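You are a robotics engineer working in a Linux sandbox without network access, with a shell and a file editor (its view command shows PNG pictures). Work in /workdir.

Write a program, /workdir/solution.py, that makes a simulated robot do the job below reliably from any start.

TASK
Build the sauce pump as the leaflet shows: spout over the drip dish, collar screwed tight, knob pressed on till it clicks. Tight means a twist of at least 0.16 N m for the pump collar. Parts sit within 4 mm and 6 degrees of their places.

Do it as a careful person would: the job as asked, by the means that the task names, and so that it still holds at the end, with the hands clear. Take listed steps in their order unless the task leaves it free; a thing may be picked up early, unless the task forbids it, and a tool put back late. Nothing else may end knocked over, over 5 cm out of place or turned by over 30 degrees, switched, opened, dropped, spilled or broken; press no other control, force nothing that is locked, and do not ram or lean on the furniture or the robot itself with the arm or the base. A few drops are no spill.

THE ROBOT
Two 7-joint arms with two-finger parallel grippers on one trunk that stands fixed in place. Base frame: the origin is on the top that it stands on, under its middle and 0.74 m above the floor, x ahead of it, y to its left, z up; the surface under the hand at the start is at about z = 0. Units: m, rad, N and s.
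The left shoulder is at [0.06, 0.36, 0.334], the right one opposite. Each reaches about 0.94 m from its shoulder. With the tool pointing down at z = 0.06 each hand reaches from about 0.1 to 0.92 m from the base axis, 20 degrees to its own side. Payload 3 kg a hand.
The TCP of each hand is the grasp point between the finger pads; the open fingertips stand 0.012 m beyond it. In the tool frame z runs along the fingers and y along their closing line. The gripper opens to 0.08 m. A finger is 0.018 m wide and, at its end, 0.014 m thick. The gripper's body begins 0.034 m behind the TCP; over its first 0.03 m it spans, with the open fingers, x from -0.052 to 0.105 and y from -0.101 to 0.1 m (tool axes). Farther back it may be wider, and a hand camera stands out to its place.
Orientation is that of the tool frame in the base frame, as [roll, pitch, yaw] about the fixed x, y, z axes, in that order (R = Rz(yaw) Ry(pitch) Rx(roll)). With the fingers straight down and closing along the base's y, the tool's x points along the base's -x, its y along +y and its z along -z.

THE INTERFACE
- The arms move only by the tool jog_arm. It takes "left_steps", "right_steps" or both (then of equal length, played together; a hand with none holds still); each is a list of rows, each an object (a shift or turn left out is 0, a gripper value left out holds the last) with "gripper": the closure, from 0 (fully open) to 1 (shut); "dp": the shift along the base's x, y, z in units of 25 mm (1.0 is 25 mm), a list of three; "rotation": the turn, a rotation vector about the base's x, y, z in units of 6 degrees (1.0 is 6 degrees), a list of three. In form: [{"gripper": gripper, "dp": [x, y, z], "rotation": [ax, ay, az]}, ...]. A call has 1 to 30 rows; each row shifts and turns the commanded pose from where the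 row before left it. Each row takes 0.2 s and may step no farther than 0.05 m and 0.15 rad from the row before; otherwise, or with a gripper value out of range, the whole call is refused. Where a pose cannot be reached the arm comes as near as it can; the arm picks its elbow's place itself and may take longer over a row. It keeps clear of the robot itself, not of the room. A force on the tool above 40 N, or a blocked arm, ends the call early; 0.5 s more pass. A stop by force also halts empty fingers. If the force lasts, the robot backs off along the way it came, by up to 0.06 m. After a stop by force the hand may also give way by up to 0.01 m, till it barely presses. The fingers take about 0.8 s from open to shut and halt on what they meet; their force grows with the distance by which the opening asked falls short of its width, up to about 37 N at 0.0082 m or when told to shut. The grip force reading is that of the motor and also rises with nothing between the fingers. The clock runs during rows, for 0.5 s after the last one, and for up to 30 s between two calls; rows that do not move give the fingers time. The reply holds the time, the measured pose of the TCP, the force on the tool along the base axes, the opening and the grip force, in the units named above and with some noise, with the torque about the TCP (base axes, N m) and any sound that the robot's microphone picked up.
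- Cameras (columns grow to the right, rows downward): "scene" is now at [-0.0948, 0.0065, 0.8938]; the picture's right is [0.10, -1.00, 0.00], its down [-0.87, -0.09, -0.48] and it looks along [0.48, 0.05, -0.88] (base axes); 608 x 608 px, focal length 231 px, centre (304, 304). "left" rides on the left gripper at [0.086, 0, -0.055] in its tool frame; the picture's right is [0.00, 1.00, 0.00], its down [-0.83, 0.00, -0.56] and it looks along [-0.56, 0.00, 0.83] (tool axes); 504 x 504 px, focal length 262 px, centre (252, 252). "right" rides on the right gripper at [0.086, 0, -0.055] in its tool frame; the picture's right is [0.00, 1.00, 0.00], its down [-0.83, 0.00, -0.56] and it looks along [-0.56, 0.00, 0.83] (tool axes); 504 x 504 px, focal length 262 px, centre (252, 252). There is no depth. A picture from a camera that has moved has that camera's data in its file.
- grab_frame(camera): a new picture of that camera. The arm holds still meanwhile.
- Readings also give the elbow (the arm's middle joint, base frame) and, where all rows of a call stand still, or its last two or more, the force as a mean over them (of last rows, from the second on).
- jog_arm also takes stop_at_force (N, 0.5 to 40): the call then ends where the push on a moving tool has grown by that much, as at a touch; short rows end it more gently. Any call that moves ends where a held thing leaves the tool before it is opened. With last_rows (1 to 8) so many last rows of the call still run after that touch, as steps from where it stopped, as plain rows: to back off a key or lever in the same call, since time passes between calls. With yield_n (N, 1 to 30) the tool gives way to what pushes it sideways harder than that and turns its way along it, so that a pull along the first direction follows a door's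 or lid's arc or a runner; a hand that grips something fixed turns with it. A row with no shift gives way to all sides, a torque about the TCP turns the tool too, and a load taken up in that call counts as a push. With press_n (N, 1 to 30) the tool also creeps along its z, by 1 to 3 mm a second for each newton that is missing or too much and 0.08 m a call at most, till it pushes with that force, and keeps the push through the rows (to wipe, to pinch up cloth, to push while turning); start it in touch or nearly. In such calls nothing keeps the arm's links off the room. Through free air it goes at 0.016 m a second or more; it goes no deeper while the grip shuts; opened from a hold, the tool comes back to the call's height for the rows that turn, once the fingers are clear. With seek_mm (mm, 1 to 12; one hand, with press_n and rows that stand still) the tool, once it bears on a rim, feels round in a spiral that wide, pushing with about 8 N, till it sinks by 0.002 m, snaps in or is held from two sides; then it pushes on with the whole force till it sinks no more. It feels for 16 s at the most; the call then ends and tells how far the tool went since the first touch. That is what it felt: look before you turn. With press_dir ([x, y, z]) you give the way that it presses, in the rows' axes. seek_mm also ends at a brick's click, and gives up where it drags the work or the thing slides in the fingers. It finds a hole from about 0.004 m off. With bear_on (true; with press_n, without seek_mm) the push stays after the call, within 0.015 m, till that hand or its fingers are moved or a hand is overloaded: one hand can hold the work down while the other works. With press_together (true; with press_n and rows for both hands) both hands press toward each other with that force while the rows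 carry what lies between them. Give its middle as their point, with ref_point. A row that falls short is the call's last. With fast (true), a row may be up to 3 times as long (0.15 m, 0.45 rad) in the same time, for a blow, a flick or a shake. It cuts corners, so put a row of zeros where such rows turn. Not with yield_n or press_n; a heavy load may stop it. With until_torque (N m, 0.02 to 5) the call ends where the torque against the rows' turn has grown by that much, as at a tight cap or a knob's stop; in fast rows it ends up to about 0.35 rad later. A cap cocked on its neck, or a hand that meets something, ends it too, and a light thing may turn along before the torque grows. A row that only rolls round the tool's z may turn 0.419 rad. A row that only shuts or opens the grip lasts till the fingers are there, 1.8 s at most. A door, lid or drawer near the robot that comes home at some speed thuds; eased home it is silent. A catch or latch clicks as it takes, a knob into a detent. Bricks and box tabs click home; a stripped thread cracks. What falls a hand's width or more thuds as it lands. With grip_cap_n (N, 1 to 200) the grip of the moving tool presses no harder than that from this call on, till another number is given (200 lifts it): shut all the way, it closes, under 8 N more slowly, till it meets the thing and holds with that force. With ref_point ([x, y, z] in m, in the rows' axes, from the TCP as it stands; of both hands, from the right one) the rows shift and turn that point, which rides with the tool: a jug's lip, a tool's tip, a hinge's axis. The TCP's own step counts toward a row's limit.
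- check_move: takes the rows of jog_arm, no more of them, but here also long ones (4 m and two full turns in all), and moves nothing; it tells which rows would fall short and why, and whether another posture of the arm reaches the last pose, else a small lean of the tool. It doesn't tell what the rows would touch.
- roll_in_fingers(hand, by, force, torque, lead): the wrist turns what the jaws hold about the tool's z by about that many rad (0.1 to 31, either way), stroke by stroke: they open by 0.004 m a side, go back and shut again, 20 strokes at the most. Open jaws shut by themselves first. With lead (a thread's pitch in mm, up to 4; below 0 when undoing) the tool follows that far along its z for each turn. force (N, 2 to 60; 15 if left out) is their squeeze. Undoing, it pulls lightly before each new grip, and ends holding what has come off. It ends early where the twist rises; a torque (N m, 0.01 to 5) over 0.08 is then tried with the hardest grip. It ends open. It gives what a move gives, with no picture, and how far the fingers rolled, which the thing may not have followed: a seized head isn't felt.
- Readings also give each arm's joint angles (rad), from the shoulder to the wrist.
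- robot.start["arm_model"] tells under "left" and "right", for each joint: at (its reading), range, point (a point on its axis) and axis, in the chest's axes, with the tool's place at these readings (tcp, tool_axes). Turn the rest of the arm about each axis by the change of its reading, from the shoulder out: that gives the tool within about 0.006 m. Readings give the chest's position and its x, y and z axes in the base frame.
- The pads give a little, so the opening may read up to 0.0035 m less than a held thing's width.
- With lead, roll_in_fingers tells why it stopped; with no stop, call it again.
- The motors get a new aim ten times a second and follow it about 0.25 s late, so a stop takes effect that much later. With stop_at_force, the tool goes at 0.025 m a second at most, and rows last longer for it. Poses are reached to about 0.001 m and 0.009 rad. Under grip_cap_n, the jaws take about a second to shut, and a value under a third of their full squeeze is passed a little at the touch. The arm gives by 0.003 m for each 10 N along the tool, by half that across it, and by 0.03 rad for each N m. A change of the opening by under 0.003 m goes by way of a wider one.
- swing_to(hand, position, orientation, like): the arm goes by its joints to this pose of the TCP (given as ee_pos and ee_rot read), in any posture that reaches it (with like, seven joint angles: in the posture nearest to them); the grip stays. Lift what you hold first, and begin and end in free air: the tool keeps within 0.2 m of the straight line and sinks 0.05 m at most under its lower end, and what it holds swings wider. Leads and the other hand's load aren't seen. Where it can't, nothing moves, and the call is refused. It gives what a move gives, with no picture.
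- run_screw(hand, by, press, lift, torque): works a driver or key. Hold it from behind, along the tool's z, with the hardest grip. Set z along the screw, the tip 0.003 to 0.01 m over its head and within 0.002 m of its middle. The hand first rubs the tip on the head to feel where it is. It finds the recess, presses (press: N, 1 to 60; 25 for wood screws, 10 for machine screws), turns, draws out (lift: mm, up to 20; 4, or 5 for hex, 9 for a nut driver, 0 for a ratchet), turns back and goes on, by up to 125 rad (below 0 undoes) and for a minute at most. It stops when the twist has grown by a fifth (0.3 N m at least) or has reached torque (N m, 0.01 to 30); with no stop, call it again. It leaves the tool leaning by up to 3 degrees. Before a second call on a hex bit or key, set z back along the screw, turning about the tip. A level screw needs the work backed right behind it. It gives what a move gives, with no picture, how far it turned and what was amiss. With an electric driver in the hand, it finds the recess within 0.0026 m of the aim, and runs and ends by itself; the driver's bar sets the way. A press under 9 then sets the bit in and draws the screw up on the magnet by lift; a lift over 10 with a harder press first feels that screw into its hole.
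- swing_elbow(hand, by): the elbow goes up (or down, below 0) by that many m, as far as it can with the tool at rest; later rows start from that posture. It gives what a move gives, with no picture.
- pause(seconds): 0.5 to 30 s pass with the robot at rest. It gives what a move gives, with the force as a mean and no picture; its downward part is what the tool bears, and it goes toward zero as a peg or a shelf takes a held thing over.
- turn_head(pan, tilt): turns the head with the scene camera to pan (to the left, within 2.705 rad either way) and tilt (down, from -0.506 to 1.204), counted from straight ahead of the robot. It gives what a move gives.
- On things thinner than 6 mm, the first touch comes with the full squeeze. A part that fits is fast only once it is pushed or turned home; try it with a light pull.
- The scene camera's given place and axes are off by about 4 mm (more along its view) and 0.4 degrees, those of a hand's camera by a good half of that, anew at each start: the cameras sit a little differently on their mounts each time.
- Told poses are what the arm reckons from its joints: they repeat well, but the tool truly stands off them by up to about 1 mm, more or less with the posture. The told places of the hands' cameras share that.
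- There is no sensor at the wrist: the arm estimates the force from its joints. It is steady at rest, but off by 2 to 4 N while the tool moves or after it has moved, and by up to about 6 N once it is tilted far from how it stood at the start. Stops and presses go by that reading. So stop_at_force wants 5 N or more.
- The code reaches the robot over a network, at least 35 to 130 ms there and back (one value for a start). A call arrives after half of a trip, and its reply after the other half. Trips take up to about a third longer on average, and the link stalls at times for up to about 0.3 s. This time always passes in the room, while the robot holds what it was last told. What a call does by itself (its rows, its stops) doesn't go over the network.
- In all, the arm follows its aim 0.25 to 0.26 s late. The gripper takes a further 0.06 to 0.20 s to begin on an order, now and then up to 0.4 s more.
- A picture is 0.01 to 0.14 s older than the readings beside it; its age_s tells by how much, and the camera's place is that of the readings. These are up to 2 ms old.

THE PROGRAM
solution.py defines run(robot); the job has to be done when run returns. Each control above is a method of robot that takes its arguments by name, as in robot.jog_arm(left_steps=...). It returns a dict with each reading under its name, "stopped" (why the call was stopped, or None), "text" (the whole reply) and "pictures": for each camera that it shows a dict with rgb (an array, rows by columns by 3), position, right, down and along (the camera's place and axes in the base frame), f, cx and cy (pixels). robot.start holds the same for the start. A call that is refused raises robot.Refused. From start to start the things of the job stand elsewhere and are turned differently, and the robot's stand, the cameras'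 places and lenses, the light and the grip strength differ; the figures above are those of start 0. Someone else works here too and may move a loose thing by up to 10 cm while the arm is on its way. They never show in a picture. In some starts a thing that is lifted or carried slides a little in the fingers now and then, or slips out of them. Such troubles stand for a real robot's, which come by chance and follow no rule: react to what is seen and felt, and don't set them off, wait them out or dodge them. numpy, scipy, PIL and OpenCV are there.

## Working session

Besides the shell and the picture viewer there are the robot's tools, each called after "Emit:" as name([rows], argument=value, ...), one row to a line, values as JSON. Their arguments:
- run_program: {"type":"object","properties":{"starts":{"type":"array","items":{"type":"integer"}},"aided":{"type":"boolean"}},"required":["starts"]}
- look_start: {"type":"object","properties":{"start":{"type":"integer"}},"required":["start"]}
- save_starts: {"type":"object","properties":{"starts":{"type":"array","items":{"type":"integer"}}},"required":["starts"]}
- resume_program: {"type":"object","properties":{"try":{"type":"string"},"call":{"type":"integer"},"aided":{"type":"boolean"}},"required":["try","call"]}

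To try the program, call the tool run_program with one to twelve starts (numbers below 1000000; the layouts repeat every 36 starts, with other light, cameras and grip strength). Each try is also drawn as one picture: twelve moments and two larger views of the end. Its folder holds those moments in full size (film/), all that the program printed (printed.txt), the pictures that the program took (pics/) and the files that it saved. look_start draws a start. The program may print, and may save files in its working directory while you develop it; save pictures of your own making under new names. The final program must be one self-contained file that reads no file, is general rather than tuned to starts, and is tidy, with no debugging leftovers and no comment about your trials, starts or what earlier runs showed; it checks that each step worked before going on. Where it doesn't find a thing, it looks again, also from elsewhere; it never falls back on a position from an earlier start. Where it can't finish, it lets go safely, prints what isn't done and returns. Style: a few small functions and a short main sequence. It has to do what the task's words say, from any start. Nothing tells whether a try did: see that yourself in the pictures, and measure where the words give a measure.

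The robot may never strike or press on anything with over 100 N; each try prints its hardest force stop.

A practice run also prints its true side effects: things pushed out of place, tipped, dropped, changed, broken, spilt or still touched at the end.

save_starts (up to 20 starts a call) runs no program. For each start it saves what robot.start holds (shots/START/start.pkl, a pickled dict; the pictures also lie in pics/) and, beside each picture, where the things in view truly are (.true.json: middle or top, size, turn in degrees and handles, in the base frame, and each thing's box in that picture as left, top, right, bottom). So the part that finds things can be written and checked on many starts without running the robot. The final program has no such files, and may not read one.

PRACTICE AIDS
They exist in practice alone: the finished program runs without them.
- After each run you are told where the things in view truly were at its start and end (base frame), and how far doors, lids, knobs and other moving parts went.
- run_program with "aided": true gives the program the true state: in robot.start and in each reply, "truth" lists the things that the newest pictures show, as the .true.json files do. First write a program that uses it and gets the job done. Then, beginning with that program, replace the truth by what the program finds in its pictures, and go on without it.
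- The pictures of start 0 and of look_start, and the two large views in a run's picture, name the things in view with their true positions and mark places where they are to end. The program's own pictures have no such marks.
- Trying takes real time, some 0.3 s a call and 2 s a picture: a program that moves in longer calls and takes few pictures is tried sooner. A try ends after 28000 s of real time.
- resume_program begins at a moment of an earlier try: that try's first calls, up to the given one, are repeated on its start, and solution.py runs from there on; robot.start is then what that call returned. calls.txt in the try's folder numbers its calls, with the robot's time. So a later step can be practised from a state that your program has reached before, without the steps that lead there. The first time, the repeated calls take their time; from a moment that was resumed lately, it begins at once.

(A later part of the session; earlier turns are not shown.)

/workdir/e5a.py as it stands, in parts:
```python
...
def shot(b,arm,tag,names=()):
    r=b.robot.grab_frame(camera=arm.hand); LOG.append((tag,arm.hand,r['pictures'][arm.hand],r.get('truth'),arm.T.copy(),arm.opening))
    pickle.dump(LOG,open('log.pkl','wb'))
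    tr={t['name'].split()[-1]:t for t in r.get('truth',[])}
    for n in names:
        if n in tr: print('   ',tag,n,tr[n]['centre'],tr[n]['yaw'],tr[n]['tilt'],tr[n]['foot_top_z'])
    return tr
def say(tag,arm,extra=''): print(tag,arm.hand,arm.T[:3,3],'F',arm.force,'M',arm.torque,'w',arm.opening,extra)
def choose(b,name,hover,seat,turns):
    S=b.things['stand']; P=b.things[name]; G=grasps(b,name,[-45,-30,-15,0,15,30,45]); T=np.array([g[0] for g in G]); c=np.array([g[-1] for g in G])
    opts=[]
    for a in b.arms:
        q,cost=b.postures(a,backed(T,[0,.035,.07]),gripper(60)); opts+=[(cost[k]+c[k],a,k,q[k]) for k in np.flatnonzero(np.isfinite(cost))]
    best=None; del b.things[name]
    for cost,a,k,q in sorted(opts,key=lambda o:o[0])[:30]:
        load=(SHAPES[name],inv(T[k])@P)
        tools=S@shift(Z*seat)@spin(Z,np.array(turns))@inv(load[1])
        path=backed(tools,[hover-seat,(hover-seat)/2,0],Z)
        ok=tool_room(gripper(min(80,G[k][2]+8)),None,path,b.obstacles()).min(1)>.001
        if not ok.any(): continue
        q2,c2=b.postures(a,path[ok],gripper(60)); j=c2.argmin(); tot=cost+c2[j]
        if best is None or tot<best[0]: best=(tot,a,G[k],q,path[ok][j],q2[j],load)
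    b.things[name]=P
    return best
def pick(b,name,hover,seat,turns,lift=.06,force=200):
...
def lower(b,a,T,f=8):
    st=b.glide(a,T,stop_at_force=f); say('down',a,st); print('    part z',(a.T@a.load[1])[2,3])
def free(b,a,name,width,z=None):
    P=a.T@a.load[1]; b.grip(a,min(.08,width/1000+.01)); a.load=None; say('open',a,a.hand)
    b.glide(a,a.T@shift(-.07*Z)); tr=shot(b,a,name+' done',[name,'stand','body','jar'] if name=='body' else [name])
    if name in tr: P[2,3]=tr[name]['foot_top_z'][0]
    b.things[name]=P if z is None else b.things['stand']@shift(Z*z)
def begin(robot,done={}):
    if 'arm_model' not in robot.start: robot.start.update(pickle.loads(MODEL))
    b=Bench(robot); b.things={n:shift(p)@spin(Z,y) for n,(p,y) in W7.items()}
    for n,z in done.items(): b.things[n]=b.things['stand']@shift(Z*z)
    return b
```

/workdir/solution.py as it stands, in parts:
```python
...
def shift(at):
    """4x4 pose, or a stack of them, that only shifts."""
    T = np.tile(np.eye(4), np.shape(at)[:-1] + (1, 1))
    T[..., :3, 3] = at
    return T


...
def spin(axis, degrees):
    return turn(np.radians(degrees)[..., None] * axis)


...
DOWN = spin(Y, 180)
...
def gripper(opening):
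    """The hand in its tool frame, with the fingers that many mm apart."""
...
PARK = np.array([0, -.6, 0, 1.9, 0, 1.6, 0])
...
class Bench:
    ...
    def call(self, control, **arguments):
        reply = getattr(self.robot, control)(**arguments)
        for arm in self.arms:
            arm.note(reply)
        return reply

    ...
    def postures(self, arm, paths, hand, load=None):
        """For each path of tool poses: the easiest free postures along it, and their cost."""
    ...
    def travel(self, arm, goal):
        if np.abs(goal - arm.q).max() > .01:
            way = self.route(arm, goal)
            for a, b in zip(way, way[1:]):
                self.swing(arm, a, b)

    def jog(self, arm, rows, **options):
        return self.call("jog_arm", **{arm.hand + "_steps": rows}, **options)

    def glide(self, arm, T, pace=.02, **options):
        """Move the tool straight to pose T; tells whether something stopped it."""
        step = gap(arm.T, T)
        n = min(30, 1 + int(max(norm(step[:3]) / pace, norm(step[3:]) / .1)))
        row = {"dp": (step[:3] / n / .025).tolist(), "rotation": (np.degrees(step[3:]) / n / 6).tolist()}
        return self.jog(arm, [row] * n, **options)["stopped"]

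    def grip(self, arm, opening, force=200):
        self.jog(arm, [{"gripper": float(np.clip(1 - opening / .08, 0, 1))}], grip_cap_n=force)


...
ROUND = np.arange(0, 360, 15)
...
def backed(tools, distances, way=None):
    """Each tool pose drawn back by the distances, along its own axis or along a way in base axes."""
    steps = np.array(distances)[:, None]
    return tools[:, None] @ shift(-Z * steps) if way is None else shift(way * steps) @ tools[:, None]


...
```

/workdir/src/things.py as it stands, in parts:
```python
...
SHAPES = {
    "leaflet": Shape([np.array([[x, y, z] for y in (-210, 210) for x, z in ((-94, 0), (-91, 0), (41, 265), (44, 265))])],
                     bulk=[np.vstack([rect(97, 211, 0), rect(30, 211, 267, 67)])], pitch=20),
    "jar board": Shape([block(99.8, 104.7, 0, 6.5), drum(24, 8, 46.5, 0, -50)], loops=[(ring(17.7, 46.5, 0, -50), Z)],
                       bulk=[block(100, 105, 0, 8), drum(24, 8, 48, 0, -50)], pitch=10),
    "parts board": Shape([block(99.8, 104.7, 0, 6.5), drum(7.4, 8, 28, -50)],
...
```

```bash
cd /workdir && head -32 runs/012_start7/printed.txt | cut -c1-190; tail -3 runs/012_start7/calls.txt | cut -c1-200; python3 - <<'E'
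import pickle,cv2,numpy as np
L=pickle.load(open('runs/012_start7/log.pkl','rb'))
I=[cv2.resize(l[2]['rgb'][::-1,::-1,::-1][30:430,52:452],(420,420)) for l in L if 'hover' in l[0] or 'done' in l[0]]
cv2.imwrite('v/a.png',np.vstack([np.hstack(I[0::2][:4]),np.hstack(I[1::2][:4]),np.hstack([I[8],I[9],I[9]*0,I[9]*0])]))
E
```

```text
jar left 1.29 [-0.4998  0.0148 -0.866 ] 76
    jar pre jar [0.409, 0.386, 0.066] 88.0 0 [0.008, 0.123]
at grasp left [0.41   0.3864 0.1142] F [-0.4 -1.2 -0.5] M [ 0.22 -0.07  0.  ] w 0.076 None
shut left [0.4101 0.3864 0.1143] F [ 0.  -1.1 -0.3] M [ 0.21 -0.03  0.  ] w 0.0578 
    jar shut jar [0.409, 0.386, 0.066] 89.0 0 [0.008, 0.123]
lifted left [0.4096 0.3863 0.1542] F [-1.5 -0.2 -4.6] M [ 0.04 -0.13 -0.11] w 0.0578 
hover left [0.3433 0.0871 0.2259] F [-0.8 -0.3 -2.3] M [ 0.17 -0.09 -0.05] w 0.0578 [ 0.0002 -0.0003  0.0003  0.0031  0.0017 -0.0035]
    jar hover jar [0.343, 0.087, 0.177] 92.0 0 [0.119, 0.235]
    want [0.3421 0.0869 0.1772]
down left [0.3436 0.0863 0.1213] F [-1.4 -0.7 -1.5] M [ 0.01 -0.1   0.  ] w 0.0578 stopped in row 6 (left hand): the force on the tool changed by as much as was asked; the commanded pose now
    part z 0.015134724582727008
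open left [0.3436 0.0863 0.1213] F [-1.3 -0.5 -1.2] M [ 0.02 -0.11 -0.02] w 0.0676 left
    jar done jar [0.343, 0.086, 0.073] 92.0 0 [0.015, 0.13]
body right 0.85 [ 0.  0. -1.] 53
    body pre body [0.311, 0.24, 0.078] -90.0 0 [0.008, 0.148]
at grasp right [0.3321 0.2408 0.141 ] F [0.4 1.1 0.6] M [-0.18  0.11  0.17] w 0.0528 None
shut right [0.332  0.2408 0.141 ] F [0.3 1.4 0.4] M [-0.25  0.07  0.18] w 0.0338 
    body shut body [0.311, 0.24, 0.078] -90.0 0 [0.008, 0.148]
lifted right [0.3324 0.2403 0.2111] F [ 1.1  1.4 -2.3] M [-0.25  0.23 -0.18] w 0.0338 
hover right [0.3419 0.0866 0.283 ] F [ 1.3  0.3 -2.8] M [0.03 0.24 0.06] w 0.0338 [ 0.0004  0.0002 -0.0005 -0.005  -0.0006  0.0031]
    body hover body [0.321, 0.086, 0.22] -88.0 0 [0.15, 0.29]
    want [0.3205 0.0862 0.2205]
down right [0.3427 0.0867 0.1599] F [ 0.5  0.5 -1.5] M [-0.2   0.08  0.05] w 0.0338 stopped in row 7 (right hand): the force on the tool changed by as much as was asked; the commanded pose n
    part z 0.027400764294897573
open right [0.3428 0.0867 0.16  ] F [0.9 0.3 0.4] M [-0.18  0.18  0.01] w 0.0448 right
    body done body [0.322, 0.085, 0.097] -88.0 0 [0.027, 0.167]
    body done stand [0.313, 0.085, 0.05] -88.0 0 [0.0, 0.1]
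    body done body [0.322, 0.085, 0.097] -88.0 0 [0.027, 0.167]
    body done jar [0.343, 0.086, 0.073] 92.0 0 [0.015, 0.13]
ball right 1.27 [-0.2094  0.1521 -0.9659] 34
    ball pre ball [0.399, -0.032, 0.008] -126.0 0 [0.0, 0.016]
at grasp right [ 0.3992 -0.0333  0.0158] F [0.9 1.2 0.7] M [-0.19  0.24  0.37] w 0.0338 None
76 129.7 s jog_arm
77 131.0 s jog_arm
78 131.2 s grab_frame
```

View /workdir/v/a.png

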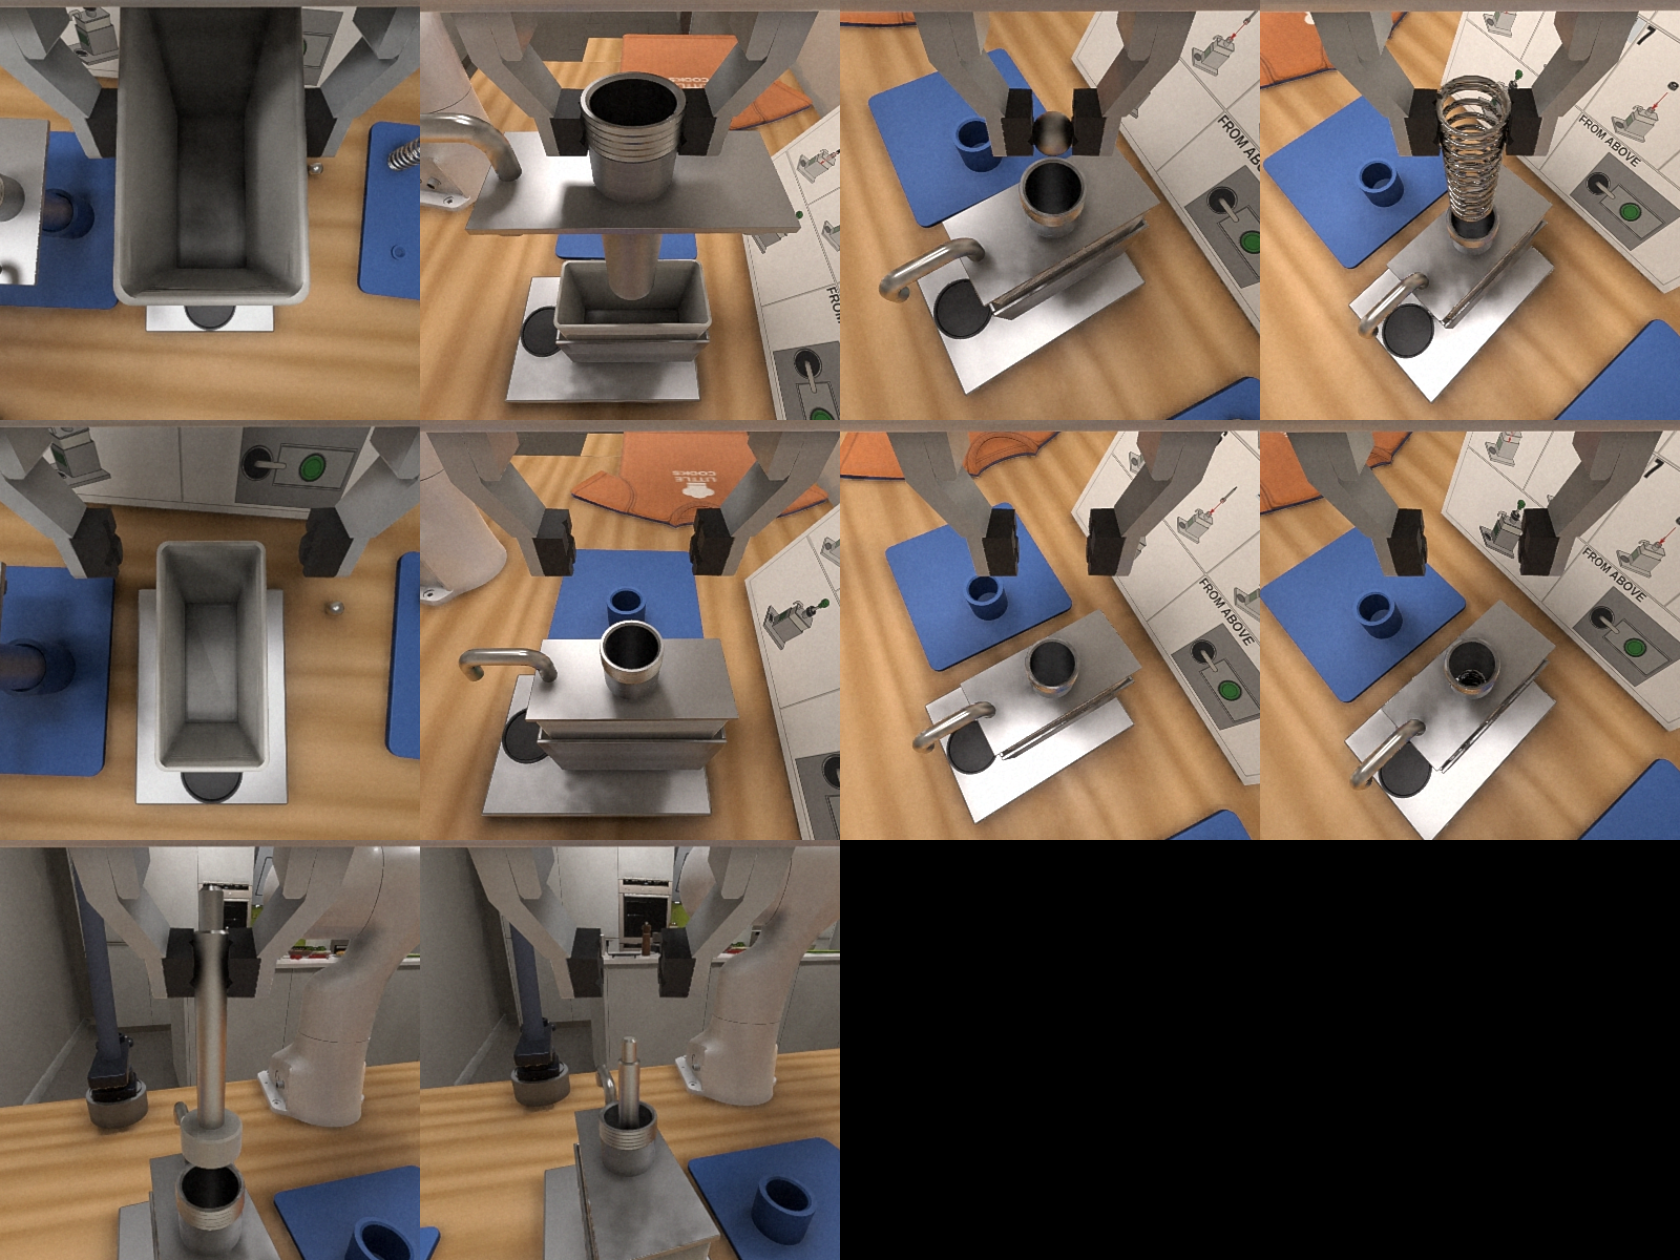

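```bash
cd /workdir
cat > e5.py <<'E'
def run(robot):
    b=begin(robot,dict(jar=.015,body=.027,ball=.03,spring=.035,plunger=.11))
    S=b.things['stand']; L,R=b.arms
    b.travel(L,PARK)
    a=R; b.grip(a,0)
    path=backed((S@shift(Z*.226)@spin(Z,ROUND)@DOWN),[.04,.005]); q,c=b.postures(a,path,gripper(0)); k=c.argmin()
    b.travel(a,q[k,0]); b.glide(a,path[k,1]); say('above',a)
    for i in range(12):
        st=b.glide(a,shift(-.002*Z)@a.T if i<3 else a.T@shift(.002*Z)); b.call('pause',seconds=.5); say('push',a,st)
        if abs(a.force[2])>22: break
    shot(b,a,'pushed',['plunger','spring']); b.glide(a,path[k,0]); shot(b,a,'after',['plunger','spring'])
    a,g,path=pick(b,'collar',.225,.168,ROUND)
E
sed -i 's/\[-45,-30,-15,0,15,30,45\]/[-45,-30,-15,0,15,30,40,50]/' e5a.py
cat src/{geo,shape,things,arm,bench,plan}.py model7.py e5a.py e5.py > solution.py
```

```text
(no output)
```

Emit:
resume_program(try="012_start7", call=78, aided=true)

```text
start 7: the program ran to its end; ended at 180 s after 35 calls; force stops 0; side effects: pump collar is still touched; picture: runs/013_start7/film.png
truly, at the start (base frame, m): pump stand middle [0.313, 0.085, 0.05], turned -88.0 degrees; sauce jar middle [0.409, 0.386, 0.066], turned 88.0 degrees; pump body middle [0.311, 0.24, 0.078], turned -90.0 degrees; valve ball middle [0.399, -0.032, 0.008], turned -126.0 degrees; pump spring middle [0.411, -0.126, 0.046], turned 99.0 degrees; pump plunger middle [0.181, -0.273, 0.052], turned 146.0 degrees; pump collar middle [0.137, -0.205, 0.009], turned -14.0 degrees; pump knob middle [0.37, -0.204, 0.023], turned -59.0 degrees; pump leaflet middle [0.592, 0.115, 0.133], turned -93.0 degrees; pump jar board middle [0.332, 0.29, 0.024], turned -90.0 degrees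; pump parts board middle [0.351, -0.195, 0.014], turned -95.0 degrees; press base middle [0.432, -0.49, 0.051], turned -90.0 degrees
truly, at the end (base frame, m): pump stand middle [0.313, 0.085, 0.05], turned -88.0 degrees; sauce jar middle [0.343, 0.087, 0.073], turned 92.0 degrees; pump body middle [0.322, 0.086, 0.097], turned -88.0 degrees; pump plunger middle [0.343, 0.087, 0.162], turned 107.0 degrees; pump collar middle [0.342, 0.087, 0.234], turned -87.0 degrees; pump knob middle [0.37, -0.204, 0.023], turned -59.0 degrees; pump leaflet middle [0.592, 0.115, 0.133], turned -93.0 degrees; pump jar board middle [0.332, 0.29, 0.024], turned -90.0 degrees; pump parts board middle [0.351, -0.195, 0.014], turned -95.0 degrees
above right [0.3426 0.0868 0.2313] F [0.6 1.2 0.8] M [-0.2   0.12  0.1 ] w 0.0 
push right [0.3428 0.0866 0.2289] F [0.4 0.8 1.2] M [-0.21  0.07  0.08] w 0.0 None
push right [0.3427 0.0867 0.2269] F [0.4 0.4 1.1] M [-0.16  0.    0.14] w 0.0 None
push right [0.3429 0.087  0.2265] F [ 0.5 -0.5  4.5] M [-0.05  0.02  0.14] w 0.0 None
push right [0.3426 0.0872 0.2263] F [ 1.3 -1.2  6.9] M [-0.01  0.03  0.18] w 0.0 None
push right [0.3431 0.0871 0.2263] F [-0.5 -1.4 10.8] M [-0.02  0.03  0.16] w 0.0 None
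push right [0.343  0.0873 0.2262] F [-0.2 -2.  14.7] M [-0.07  0.05  0.17] w 0.0 None
push right [0.3435 0.088  0.2264] F [-0.6 -2.8 18.9] M [-0.12  0.01  0.17] w 0.0 None
push right [0.3437 0.0887 0.2264] F [-0.6 -3.7 22.8] M [-0.18  0.06  0.11] w 0.0 None
    pushed plunger [0.344, 0.088, 0.162] 107.0 1 [0.11, 0.214]
    pushed spring [0.343, 0.088, 0.072] 120.0 0 [0.035, 0.11]
    after plunger [0.343, 0.087, 0.162] 107.0 0 [0.11, 0.214]
    after spring [0.343, 0.088, 0.073] 120.0 0 [0.035, 0.11]
collar left 1.6 [-0.4806 -0.1378 -0.866 ] 64
    collar pre collar [0.137, -0.205, 0.009] -14.0 0 [0.0, 0.018]
at grasp left [ 0.1385 -0.2056  0.0177] F [-0.5 -1.6 -0.2] M [ 0.17 -0.07 -0.13] w 0.0635 None
shut left [ 0.1385 -0.2055  0.0175] F [-0.7 -1.2 -0.5] M [ 0.14 -0.07 -0.12] w 0.0452 
    collar shut collar [0.137, -0.206, 0.009] -14.0 0 [0.0, 0.018]
lifted left [ 0.139  -0.2051  0.0769] F [-1.  -0.3 -2.2] M [ 0.07 -0.06 -0.04] w 0.0452 
hover left [0.3425 0.0855 0.2419] F [ 0.4 -0.8 -0.5] M [ 0.1  -0.17 -0.02] w 0.0452 [ 0.0005  0.0002  0.0003 -0.0028  0.0019 -0.0029]
    collar hover collar [0.342, 0.087, 0.234] -87.0 0 [0.224, 0.243]
    want [0.3419 0.0866 0.2335]
```

```bash
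cd /workdir && tail -2 runs/013_start7/calls.txt; cat > e5.py <<'E'
def run(robot):
    b=begin(robot,dict(jar=.015,body=.027,ball=.03,spring=.035,plunger=.11))
    S=b.things['stand']; L,R=b.arms; a=L
    del b.things['collar']; a.load=(SHAPES['collar'],inv(a.T)@shift([.3425,.0867,.2245]))
    lower(b,a,shift(-.065*Z)@a.T,6); shot(b,a,'down',['collar','plunger'])
    free(b,a,'collar',46)
    b.travel(L,PARK)
    a=R
    T=(S@shift([0,0,.19])@spin(Z,ROUND)@spin(Y,45)@DOWN@shift([-.02,0,-.06]))[:,None]; q,c=b.postures(a,T,gripper(0)); k=c.argmin()
    b.travel(a,q[k,0]); shot(b,a,'side',['collar','plunger'])
E
```

```text
112 179.4 s swing_to
113 179.5 s grab_frame
```

```bash
cd /workdir && cat src/{geo,shape,things,arm,bench,plan}.py model7.py e5a.py e5.py > solution.py
```

```text
(no output)
```

Emit:
resume_program(try="013_start7", call=112, aided=true)

```text
start 7: the program ran to its end; ended at 190 s after 8 calls; force stops 0; side effects: none; picture: runs/014_start7/film.png
truly, at the start (base frame, m): pump stand middle [0.313, 0.085, 0.05], turned -88.0 degrees; sauce jar middle [0.409, 0.386, 0.066], turned 88.0 degrees; pump body middle [0.311, 0.24, 0.078], turned -90.0 degrees; valve ball middle [0.399, -0.032, 0.008], turned -126.0 degrees; pump spring middle [0.411, -0.126, 0.046], turned 99.0 degrees; pump plunger middle [0.181, -0.273, 0.052], turned 146.0 degrees; pump collar middle [0.137, -0.205, 0.009], turned -14.0 degrees; pump knob middle [0.37, -0.204, 0.023], turned -59.0 degrees; pump leaflet middle [0.592, 0.115, 0.133], turned -93.0 degrees; pump jar board middle [0.332, 0.29, 0.024], turned -90.0 degrees; pump parts board middle [0.351, -0.195, 0.014], turned -95.0 degrees; press base middle [0.432, -0.49, 0.051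], turned -90.0 degrees
truly, at the end (base frame, m): pump stand middle [0.313, 0.085, 0.05], turned -88.0 degrees; sauce jar middle [0.342, 0.087, 0.073], turned 92.0 degrees; pump body middle [0.321, 0.087, 0.097], turned -88.0 degrees; pump plunger middle [0.342, 0.088, 0.162], turned 107.0 degrees; pump collar middle [0.341, 0.088, 0.171], turned -88.0 degrees; pump knob middle [0.37, -0.204, 0.023], turned -59.0 degrees; pump leaflet middle [0.592, 0.115, 0.133], turned -93.0 degrees; pump jar board middle [0.332, 0.29, 0.024], turned -90.0 degrees; pump parts board middle [0.351, -0.195, 0.014], turned -95.0 degrees
down left [0.3429 0.0854 0.1831] F [-1.1 -0.9 -1.7] M [ 0.18 -0.13  0.  ] w 0.0452 stopped in row 4 (left hand): the force on the tool changed by as much as was asked; the commanded pose now lies on the row's line, as far along as the tool got
    part z 0.1655988257296185
    down collar [0.342, 0.087, 0.175] -87.0 0 [0.166, 0.184]
    down plunger [0.342, 0.088, 0.162] 107.0 0 [0.11, 0.214]
open left [0.3428 0.0853 0.1832] F [ 0.4 -0.7 -2.1] M [0.21 0.07 0.09] w 0.0562 left
    collar done collar [0.341, 0.088, 0.171] -88.0 0 [0.162, 0.18]
    side collar [0.341, 0.088, 0.171] -88.0 0 [0.162, 0.18]
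    side plunger [0.342, 0.088, 0.162] 107.0 0 [0.11, 0.214]
```

```bash
cd /workdir && python3 - <<'E'
import pickle,cv2,numpy as np
L=pickle.load(open('runs/013_start7/log.pkl','rb'))[-2:]+pickle.load(open('runs/014_start7/log.pkl','rb'))
I=[cv2.resize(l[2]['rgb'][::-1,::-1,::-1][30:330,102:402],(480,480),interpolation=cv2.INTER_CUBIC) for l in L[1:]]
cv2.imwrite('v/a.png',np.hstack(I))
E
tail -2 runs/014_start7/calls.txt
```

```text
119 189.9 s swing_to
120 189.9 s grab_frame
```

View /workdir/v/a.png

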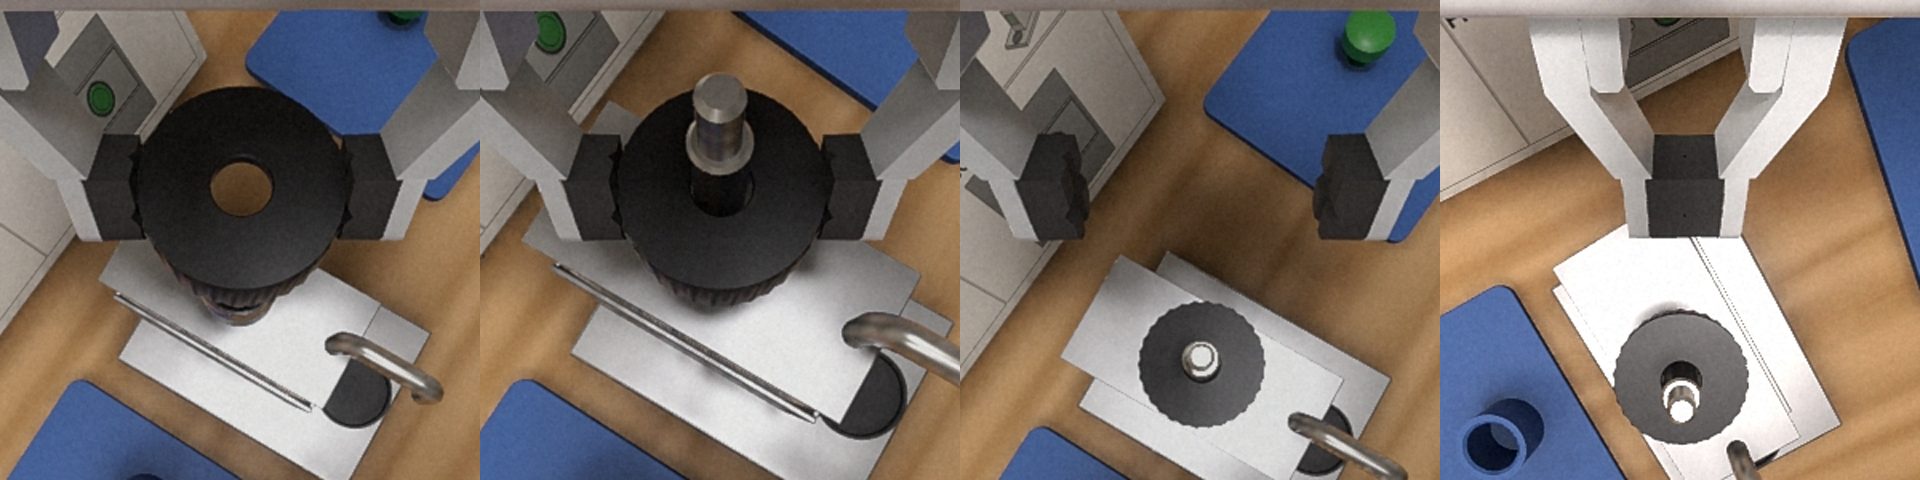

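```bash
cd /workdir && cat > e5.py <<'E'
def run(robot):
    b=begin(robot,dict(jar=.015,body=.027,ball=.03,spring=.035,plunger=.11,collar=.162))
    S=b.things['stand']@shift([.0008,-.0007,0]); L,R=b.arms; a=R
    b.grip(a,.058)
    path=backed((S@shift(Z*.172)@spin(Z,np.array([0,180]))@DOWN),[.07,.0]); q,c=b.postures(a,path,gripper(0)); k=c.argmin()
    b.travel(a,q[k,0]); b.glide(a,path[k,1]@shift(-.015*Z)); say('above',a,q[k,0])
    st=b.glide(a,path[k,1],pace=.002,stop_at_force=6); say('touch',a,st)
    b.glide(a,shift(.0015*Z)@a.T); say('back',a); shot(b,a,'pre',['collar'])
    for i in range(6):
        r=b.call('roll_in_fingers',hand=a.hand,by=3.14,force=20,torque=.25); say('roll',a,r['stopped']); print(r['text'][:330].replace('\n',' | ')); print(a.q)
        shot(b,a,'roll',['collar','body','stand'])
        if r['stopped']: break
    print(r['text'])
E
cat src/{geo,shape,things,arm,bench,plan}.py model7.py e5a.py e5.py > solution.py
```

```text
(no output)
```

Emit:
resume_program(try="014_start7", call=119, aided=true)

```text
start 7: the program ran to its end; ended at 299 s after 19 calls; force stops 0; side effects: none; picture: runs/015_start7/film.png
truly, at the start (base frame, m): pump stand middle [0.313, 0.085, 0.05], turned -88.0 degrees; sauce jar middle [0.409, 0.386, 0.066], turned 88.0 degrees; pump body middle [0.311, 0.24, 0.078], turned -90.0 degrees; valve ball middle [0.399, -0.032, 0.008], turned -126.0 degrees; pump spring middle [0.411, -0.126, 0.046], turned 99.0 degrees; pump plunger middle [0.181, -0.273, 0.052], turned 146.0 degrees; pump collar middle [0.137, -0.205, 0.009], turned -14.0 degrees; pump knob middle [0.37, -0.204, 0.023], turned -59.0 degrees; pump leaflet middle [0.592, 0.115, 0.133], turned -93.0 degrees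; pump jar board middle [0.332, 0.29, 0.024], turned -90.0 degrees; pump parts board middle [0.351, -0.195, 0.014], turned -95.0 degrees; press base middle [0.432, -0.49, 0.051], turned -90.0 degrees
truly, at the end (base frame, m): pump stand middle [0.313, 0.085, 0.05], turned -88.0 degrees; sauce jar middle [0.342, 0.086, 0.073], turned 90.0 degrees; pump body middle [0.321, 0.086, 0.097], turned -91.0 degrees; pump plunger middle [0.342, 0.087, 0.162], turned 96.0 degrees; pump collar middle [0.342, 0.086, 0.163], turned -83.0 degrees; pump knob middle [0.37, -0.204, 0.023], turned -59.0 degrees; pump leaflet middle [0.592, 0.115, 0.133], turned -93.0 degrees; pump jar board middle [0.332, 0.29, 0.024], turned -90.0 degrees; pump parts board middle [0.351, -0.195, 0.014], turned -95.0 degrees
eft_joint angles: [0.003, -0.6, -0.003, 1.899, -0.002, 1.599, 0.003] | left_elbow: [-0.0499, 0.361, 0
[ 0.719  0.171  0.29   2.288 -0.091  0.693  1.044]
    roll collar [0.342, 0.086, 0.166] -84.0 0 [0.157, 0.175]
    roll body [0.321, 0.086, 0.097] -91.0 0 [0.027, 0.167]
    roll stand [0.313, 0.085, 0.05] -88.0 0 [0.0, 0.1]
roll right [0.3416 0.0865 0.181 ] F [-0.3  1.  -0.5] M [-0.19  0.   -0.01] w 0.068 None
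t: 281.3 | left_ee_pos: [0.4326, 0.36, 0.6441] | left_ee_rot: [-3.142, 0.243, -3.14] | left_ft_force: [-0.1, 0.4, 0.0] | left_mean force: [-0.11, 0.19, 0.0] | left_ft_torque: [0.0, -0.11, -0.03] | left_grip_width: 0.0562 | left_grasp_force: 0.1 | left_joint angles: [0.003, -0.6, -0.003, 1.899, -0.002, 1.599, 0.003] | left_elbow: [-0.0499, 0.361, 
[ 0.7    0.175  0.311  2.285 -0.105  0.702  1.056]
    roll collar [0.342, 0.086, 0.165] 97.0 0 [0.156, 0.174]
    roll body [0.321, 0.086, 0.097] -90.0 0 [0.027, 0.167]
    roll stand [0.313, 0.085, 0.05] -88.0 0 [0.0, 0.1]
roll right [0.3414 0.0869 0.1811] F [ 0.2  0.2 -0.8] M [-0.1   0.07 -0.01] w 0.068 None
t: 299.2 | left_ee_pos: [0.4326, 0.3601, 0.6441] | left_ee_rot: [-3.142, 0.243, -3.14] | left_ft_force: [0.3, -1.5, 0.1] | left_mean force: [-0.04, -1.32, 0.11] | left_ft_torque: [0.22, -0.12, -0.01] | left_grip_width: 0.0562 | left_grasp_force: 0.0 | left_joint angles: [0.003, -0.6, -0.003, 1.899, -0.002, 1.599, 0.003] | left_elbow: [-0.0499, 0.
[ 0.682  0.175  0.328  2.285 -0.105  0.7    1.058]
    roll collar [0.342, 0.086, 0.163] -83.0 0 [0.154, 0.172]
    roll body [0.321, 0.086, 0.097] -91.0 0 [0.027, 0.167]
    roll stand [0.313, 0.085, 0.05] -88.0 0 [0.0, 0.1]
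t: 299.2
left_ee_pos: [0.4326, 0.3601, 0.6441]
left_ee_rot: [-3.142, 0.243, -3.14]
left_ft_force: [0.3, -1.5, 0.1]
left_mean force: [-0.04, -1.32, 0.11]
left_ft_torque: [0.22, -0.12, -0.01]
left_grip_width: 0.0562
left_grasp_force: 0.0
left_joint angles: [0.003, -0.6, -0.003, 1.899, -0.002, 1.599, 0.003]
left_elbow: [-0.0499, 0.361, 0.6409]
right_ee_pos: [0.3414, 0.0869, 0.1811]
right_ee_rot: [-3.129, 0.005, -3.114]
right_ft_force: [0.2, 0.2, -0.8]
right_mean force: [0.41, 0.61, -1.06]
right_ft_torque: [-0.1, 0.07, -0.01]
right_grip_width: 0.068
right_grasp_force: 0.0
right_joint angles: [0.682, 0.175, 0.328, 2.285, -0.105, 0.7, 1.058]
right_elbow: [0.146, -0.2561, 0.632]
chest position: [-0.0001, 0.0, 0.334]
chest axes: [[1.0, 0.0, 0.0], [0.0, 1.0, 0.0], [0.0, 0.0, 1.0]]
head pan, tilt: [0.066, 1.084]
fingers rolled: 3.142
strokes: 2
```

```bash
cd /workdir && grep -v "^t: \|body\|stand\|^left\|^right_\|^\[" runs/015_start7/printed.txt | cut -c1-160 | head -30; tail -14 runs/015_start7/calls.txt | tr '\n' ';'
```

```text
above right [0.342  0.0879 0.1871] F [ 0.8 -0.3  1.3] M [-0.02  0.22  0.12] w 0.0578 [ 0.7705  0.0584  0.2401  2.2477 -0.0187  0.8373 -2.154 ]
touch right [0.3419 0.0881 0.18  ] F [1.  1.  1.1] M [-0.15  0.2   0.14] w 0.0578 stopped in row 7 (right hand): the force on the tool changed by as much as was
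back right [0.342  0.0877 0.1812] F [0.8 0.6 0.1] M [-0.04  0.26 -0.03] w 0.0578 
    pre collar [0.341, 0.088, 0.171] -88.0 0 [0.162, 0.18]
roll right [0.3409 0.0876 0.1812] F [0.9 0.2 0.3] M [ 0.01  0.11 -0.01] w 0.0684 None
    roll collar [0.341, 0.084, 0.17] 94.0 0 [0.161, 0.179]
roll right [0.3421 0.0868 0.1811] F [1.1 0.3 0. ] M [-0.22  0.13  0.02] w 0.0695 None
    roll collar [0.342, 0.086, 0.168] -85.0 0 [0.159, 0.177]
roll right [0.3424 0.0867 0.181 ] F [-0.5  0.6  1.3] M [-0.16 -0.02 -0.05] w 0.0684 None
    roll collar [0.342, 0.086, 0.167] 95.0 0 [0.158, 0.176]
roll right [0.342  0.0865 0.181 ] F [-0.5  1.  -0.6] M [-0.08 -0.02 -0.07] w 0.0684 None
    roll collar [0.342, 0.086, 0.166] -84.0 0 [0.157, 0.175]
roll right [0.3416 0.0865 0.181 ] F [-0.3  1.  -0.5] M [-0.19  0.   -0.01] w 0.068 None
    roll collar [0.342, 0.086, 0.165] 97.0 0 [0.156, 0.174]
roll right [0.3414 0.0869 0.1811] F [ 0.2  0.2 -0.8] M [-0.1   0.07 -0.01] w 0.068 None
    roll collar [0.342, 0.086, 0.163] -83.0 0 [0.154, 0.172]
chest position: [-0.0001, 0.0, 0.334]
chest axes: [[1.0, 0.0, 0.0], [0.0, 1.0, 0.0], [0.0, 0.0, 1.0]]
head pan, tilt: [0.066, 1.084]
fingers rolled: 3.142
strokes: 2
125 201.3 s jog_arm;126 201.4 s grab_frame;127 210.2 s roll_in_fingers;128 210.3 s grab_frame;129 228.0 s roll_in_fingers;130 228.1 s grab_frame;131 245.8 s roll_in_fingers;132 245.8 s grab_frame;133 263.5 s roll_in_fingers;134 263.6 s grab_frame;135 281.3 s roll_in_fingers;136 281.4 s grab_frame;137 299.2 s roll_in_fingers;138 299.2 s grab_frame;
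```

```bash
cd /workdir && cat > e5.py <<'E'
def run(robot):
    b=begin(robot,dict(jar=.015,body=.027,ball=.03,spring=.035,plunger=.11,collar=.154))
    L,a=b.arms
    b.grip(a,.054)
    b.jog(a,[dict(rotation=[0,0,3.9])]*8); say('back',a,a.q)
    b.grip(a,0); say('shut',a)
    for i in range(9):
        r=b.jog(a,[dict(rotation=[0,0,-1.0])]*5,until_torque=.25); say('turn',a,(r['stopped'] or '')[:150]+str(round(a.q[6],3)))
        if i%2 or r['stopped']: shot(b,a,'roll',['collar','body','stand'])
        if r['stopped']: break
    print([l for l in r['text'].split('\n') if not l.startswith(('left','right','chest','head'))])
    for i in range(3):
        r=b.jog(a,[dict(rotation=[0,0,-.5])]*6,until_torque=.25); say('again',a,(r['stopped'] or '')[:50]+str(round(a.q[6],3)))
        shot(b,a,'roll',['collar','body','stand'])
        print([l for l in r['text'].split('\n') if not l.startswith(('left','right','chest','head'))])
E
cat src/{geo,shape,things,arm,bench,plan}.py model7.py e5a.py e5.py > solution.py
```

```text
(no output)
```

Emit:
resume_program(try="015_start7", call=137, aided=true)

```text
start 7: the program ran to its end; ended at 309 s after 11 calls; force stops 0; side effects: pump collar is still touched; picture: runs/016_start7/film.png
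truly, at the start (base frame, m): pump stand middle [0.313, 0.085, 0.05], turned -88.0 degrees; sauce jar middle [0.409, 0.386, 0.066], turned 88.0 degrees; pump body middle [0.311, 0.24, 0.078], turned -90.0 degrees; valve ball middle [0.399, -0.032, 0.008], turned -126.0 degrees; pump spring middle [0.411, -0.126, 0.046], turned 99.0 degrees; pump plunger middle [0.181, -0.273, 0.052], turned 146.0 degrees; pump collar middle [0.137, -0.205, 0.009], turned -14.0 degrees; pump knob middle [0.37, -0.204, 0.023], turned -59.0 degrees; pump leaflet middle [0.592, 0.115, 0.133], turned -93.0 degrees; pump jar board middle [0.332, 0.29, 0.024], turned -90.0 degrees; pump parts board middle [0.351, -0.195, 0.014], turned -95.0 degrees; press base middle [0.432, -0.49, 0.051], turned -90.0 degrees
truly, at the end (base frame, m): pump stand middle [0.313, 0.085, 0.05], turned -88.0 degrees; sauce jar middle [0.342, 0.086, 0.073], turned 90.0 degrees; pump body middle [0.322, 0.086, 0.097], turned -90.0 degrees; pump plunger middle [0.342, 0.087, 0.162], turned 97.0 degrees; pump collar middle [0.343, 0.086, 0.163], turned -104.0 degrees; pump knob middle [0.37, -0.204, 0.023], turned -59.0 degrees; pump leaflet middle [0.592, 0.115, 0.133], turned -93.0 degrees; pump jar board middle [0.332, 0.29, 0.024], turned -90.0 degrees; pump parts board middle [0.351, -0.195, 0.014], turned -95.0 degrees
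back right [0.3415 0.0866 0.1814] F [0.8 1.5 0.4] M [-0.24  0.17 -0.05] w 0.054 [ 0.311  0.208  0.693  2.293 -0.188  0.689 -2.161]
shut right [0.3414 0.0865 0.1812] F [ 0.2 -0.1  0.5] M [-0.16  0.11 -0.04] w 0.0448 
turn right [0.3414 0.0865 0.1811] F [ 1.6  1.1 -0.3] M [-0.22  0.24 -0.02] w 0.0448 stopped in row 3 (right hand): the torque grew by the amount asked; the commanded pose is now the measured one-1.936
    roll collar [0.342, 0.086, 0.163] -96.0 0 [0.154, 0.172]
    roll body [0.321, 0.086, 0.097] -89.0 0 [0.027, 0.167]
    roll stand [0.313, 0.085, 0.05] -88.0 0 [0.0, 0.1]
['t: 305.3', 'stopped in row 3 (right hand): the torque grew by the amount asked; the commanded pose is now the measured one']
again right [0.3413 0.0867 0.1811] F [-0.8  0.7 -0.1] M [-0.08  0.06 -0.04] w 0.0448 stopped in row 3 (right hand): the torque grew by -1.883
    roll collar [0.342, 0.086, 0.163] -99.0 0 [0.154, 0.172]
    roll body [0.321, 0.086, 0.097] -89.0 0 [0.027, 0.167]
    roll stand [0.313, 0.085, 0.05] -88.0 0 [0.0, 0.1]
['t: 306.5', 'stopped in row 3 (right hand): the torque grew by the amount asked; the commanded pose is now the measured one']
again right [0.3414 0.0865 0.1811] F [ 0.1 -0.5  0.3] M [-0.01  0.01 -0.04] w 0.0448 stopped in row 3 (right hand): the torque grew by -1.805
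    roll collar [0.342, 0.086, 0.163] -103.0 0 [0.154, 0.172]
    roll body [0.321, 0.086, 0.097] -90.0 0 [0.027, 0.167]
    roll stand [0.313, 0.085, 0.05] -88.0 0 [0.0, 0.1]
['t: 307.8', 'stopped in row 3 (right hand): the torque grew by the amount asked; the commanded pose is now the measured one']
again right [0.3416 0.0865 0.1811] F [-0.5 -1.2  0.5] M [0.09 0.07 0.05] w 0.0448 stopped in row 3 (right hand): the torque grew by -1.766
    roll collar [0.343, 0.086, 0.163] -104.0 0 [0.154, 0.172]
    roll body [0.322, 0.086, 0.097] -90.0 0 [0.027, 0.167]
    roll stand [0.313, 0.085, 0.05] -88.0 0 [0.0, 0.1]
['t: 308.9', 'stopped in row 3 (right hand): the torque grew by the amount asked; the commanded pose is now the measured one']
```

```bash
cd /workdir && cat > e5.py <<'E'
def run(robot):
    b=begin(robot,dict(jar=.015,body=.027,ball=.03,spring=.035,plunger=.11,collar=.154))
    L,a=b.arms
    b.grip(a,.054)
    for tq in (.1,.18,.25):
        b.jog(a,[dict(rotation=[0,0,3])]*2); m=a.torque[2]
        r=b.jog(a,[dict(rotation=[0,0,-1.0])]*5,until_torque=tq); print('air',tq,m,a.torque[2],(r['stopped'] or '')[:40])
    b.jog(a,[dict(rotation=[0,0,3.9])]*6)
    for i in range(3): b.jog(a,[dict(rotation=[0,0,-.4])]); print('air step',a.torque[2],a.q[6])
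    b.grip(a,0); say('shut',a)
    for i in range(22):
        r=b.jog(a,[dict(rotation=[0,0,-.4])]); print(i,'Mz',a.torque[2],'yaw',round(float(np.degrees(np.arctan2(a.T[1,0],a.T[0,0]))),1),a.opening,[l for l in r['text'].split('\n') if not l.startswith(('left','right','chest','head','t:'))])
        if i%3==0 or abs(a.torque[2])>.9:
            tr=shot(b,a,'roll'); print('      ',[(n,tr[n]['yaw']) for n in ('collar','body','stand')])
        if abs(a.torque[2])>.9: break
E
cat src/{geo,shape,things,arm,bench,plan}.py model7.py e5a.py e5.py > solution.py
```

```text
(no output)
```

Emit:
resume_program(try="015_start7", call=137, aided=true)

```text
start 7: the program ran to its end; ended at 334 s after 42 calls; force stops 0; side effects: pump collar is still touched; picture: runs/017_start7/film.png
truly, at the start (base frame, m): pump stand middle [0.313, 0.085, 0.05], turned -88.0 degrees; sauce jar middle [0.409, 0.386, 0.066], turned 88.0 degrees; pump body middle [0.311, 0.24, 0.078], turned -90.0 degrees; valve ball middle [0.399, -0.032, 0.008], turned -126.0 degrees; pump spring middle [0.411, -0.126, 0.046], turned 99.0 degrees; pump plunger middle [0.181, -0.273, 0.052], turned 146.0 degrees; pump collar middle [0.137, -0.205, 0.009], turned -14.0 degrees; pump knob middle [0.37, -0.204, 0.023], turned -59.0 degrees; pump leaflet middle [0.592, 0.115, 0.133], turned -93.0 degrees; pump jar board middle [0.332, 0.29, 0.024], turned -90.0 degrees; pump parts board middle [0.351, -0.195, 0.014], turned -95.0 degrees; press base middle [0.432, -0.49, 0.051], turned -90.0 degrees
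truly, at the end (base frame, m): pump stand middle [0.313, 0.085, 0.05], turned -88.0 degrees; sauce jar middle [0.342, 0.086, 0.073], turned 90.0 degrees; pump body middle [0.321, 0.086, 0.097], turned -91.0 degrees; pump plunger middle [0.342, 0.087, 0.162], turned 96.0 degrees; pump collar middle [0.342, 0.086, 0.163], turned -105.0 degrees; pump knob middle [0.37, -0.204, 0.023], turned -59.0 degrees; pump leaflet middle [0.592, 0.115, 0.133], turned -93.0 degrees; pump jar board middle [0.332, 0.29, 0.024], turned -90.0 degrees; pump parts board middle [0.351, -0.195, 0.014], turned -95.0 degrees
air 0.1 -0.05 -0.02 
air 0.18 -0.08 -0.09 
air 0.25 -0.04 0.0 
air step -0.12 -1.63
air step 0.0 -1.587
air step 0.02 -1.548
shut right [0.3412 0.0863 0.1806] F [1.4 2.3 0.2] M [-0.33  0.39 -0.06] w 0.0445 
0 Mz -0.04 yaw -29.4 0.0445 []
       [('collar', -84.0), ('body', -90.0), ('stand', -88.0)]
1 Mz 0.11 yaw -31.8 0.0445 []
2 Mz 0.22 yaw -34.1 0.0445 []
3 Mz 0.21 yaw -36.3 0.0445 []
       [('collar', -91.0), ('body', -91.0), ('stand', -88.0)]
4 Mz 0.32 yaw -38.9 0.0445 []
5 Mz 0.33 yaw -41.2 0.0445 []
6 Mz 0.31 yaw -43.6 0.0445 []
       [('collar', -98.0), ('body', -91.0), ('stand', -88.0)]
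7 Mz 0.2 yaw -45.9 0.0445 []
8 Mz 0.2 yaw -48.3 0.0445 []
9 Mz 0.37 yaw -50.5 0.0445 []
       [('collar', -105.0), ('body', -91.0), ('stand', -88.0)]
10 Mz 0.24 yaw -53.2 0.0445 []
11 Mz 0.13 yaw -55.5 0.0441 []
12 Mz 0.14 yaw -57.8 0.0437 []
       [('collar', -105.0), ('body', -91.0), ('stand', -88.0)]
13 Mz 0.51 yaw -60.1 0.0437 []
14 Mz 0.7 yaw -62.0 0.0437 []
15 Mz 0.72 yaw -64.4 0.0441 []
       [('collar', -105.0), ('body', -91.0), ('stand', -88.0)]
16 Mz 0.69 yaw -66.7 0.0445 []
17 Mz 0.57 yaw -69.2 0.0445 []
18 Mz 0.48 yaw -72.0 0.0448 []
       [('collar', -105.0), ('body', -91.0), ('stand', -88.0)]
19 Mz 0.46 yaw -74.1 0.0448 []
20 Mz 0.44 yaw -76.9 0.0448 []
21 Mz 0.35 yaw -79.3 0.0445 []
       [('collar', -105.0), ('body', -91.0), ('stand', -88.0)]
```

```bash
cd /workdir && tail -1 runs/016_start7/calls.txt
cat > e5.py <<'E'
def extra(r): return [l[:200] for l in r['text'].split('\n') if not l.startswith(('left','right','chest','head','t:'))]
def run(robot):
    b=begin(robot,dict(jar=.015,body=.027,ball=.03,spring=.035,plunger=.11,collar=.154))
    L,a=b.arms
    b.grip(a,.06); b.glide(a,shift(.08*Z)@a.T)
    a,g,path=pick(b,'knob',.23,.2015,ROUND)
    lower(b,a,path[-1],5); shot(b,a,'down',['knob','plunger'])
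    for i in range(14):
        r=b.jog(a,[dict(dp=[0,0,-.06])]); say('push',a,extra(r))
        if abs(a.force[2])>30 or any('click' in l for l in extra(r)): break
    shot(b,a,'pressed',['knob','plunger']); print(r.keys())
    for i in range(6):
        r=b.jog(a,[dict(dp=[0,0,.08])]); say('pull',a,extra(r))
    shot(b,a,'pulled',['knob','plunger'])
E
cat src/{geo,shape,things,arm,bench,plan}.py model7.py e5a.py e5.py > solution.py
```

```text
148 309.0 s grab_frame
```

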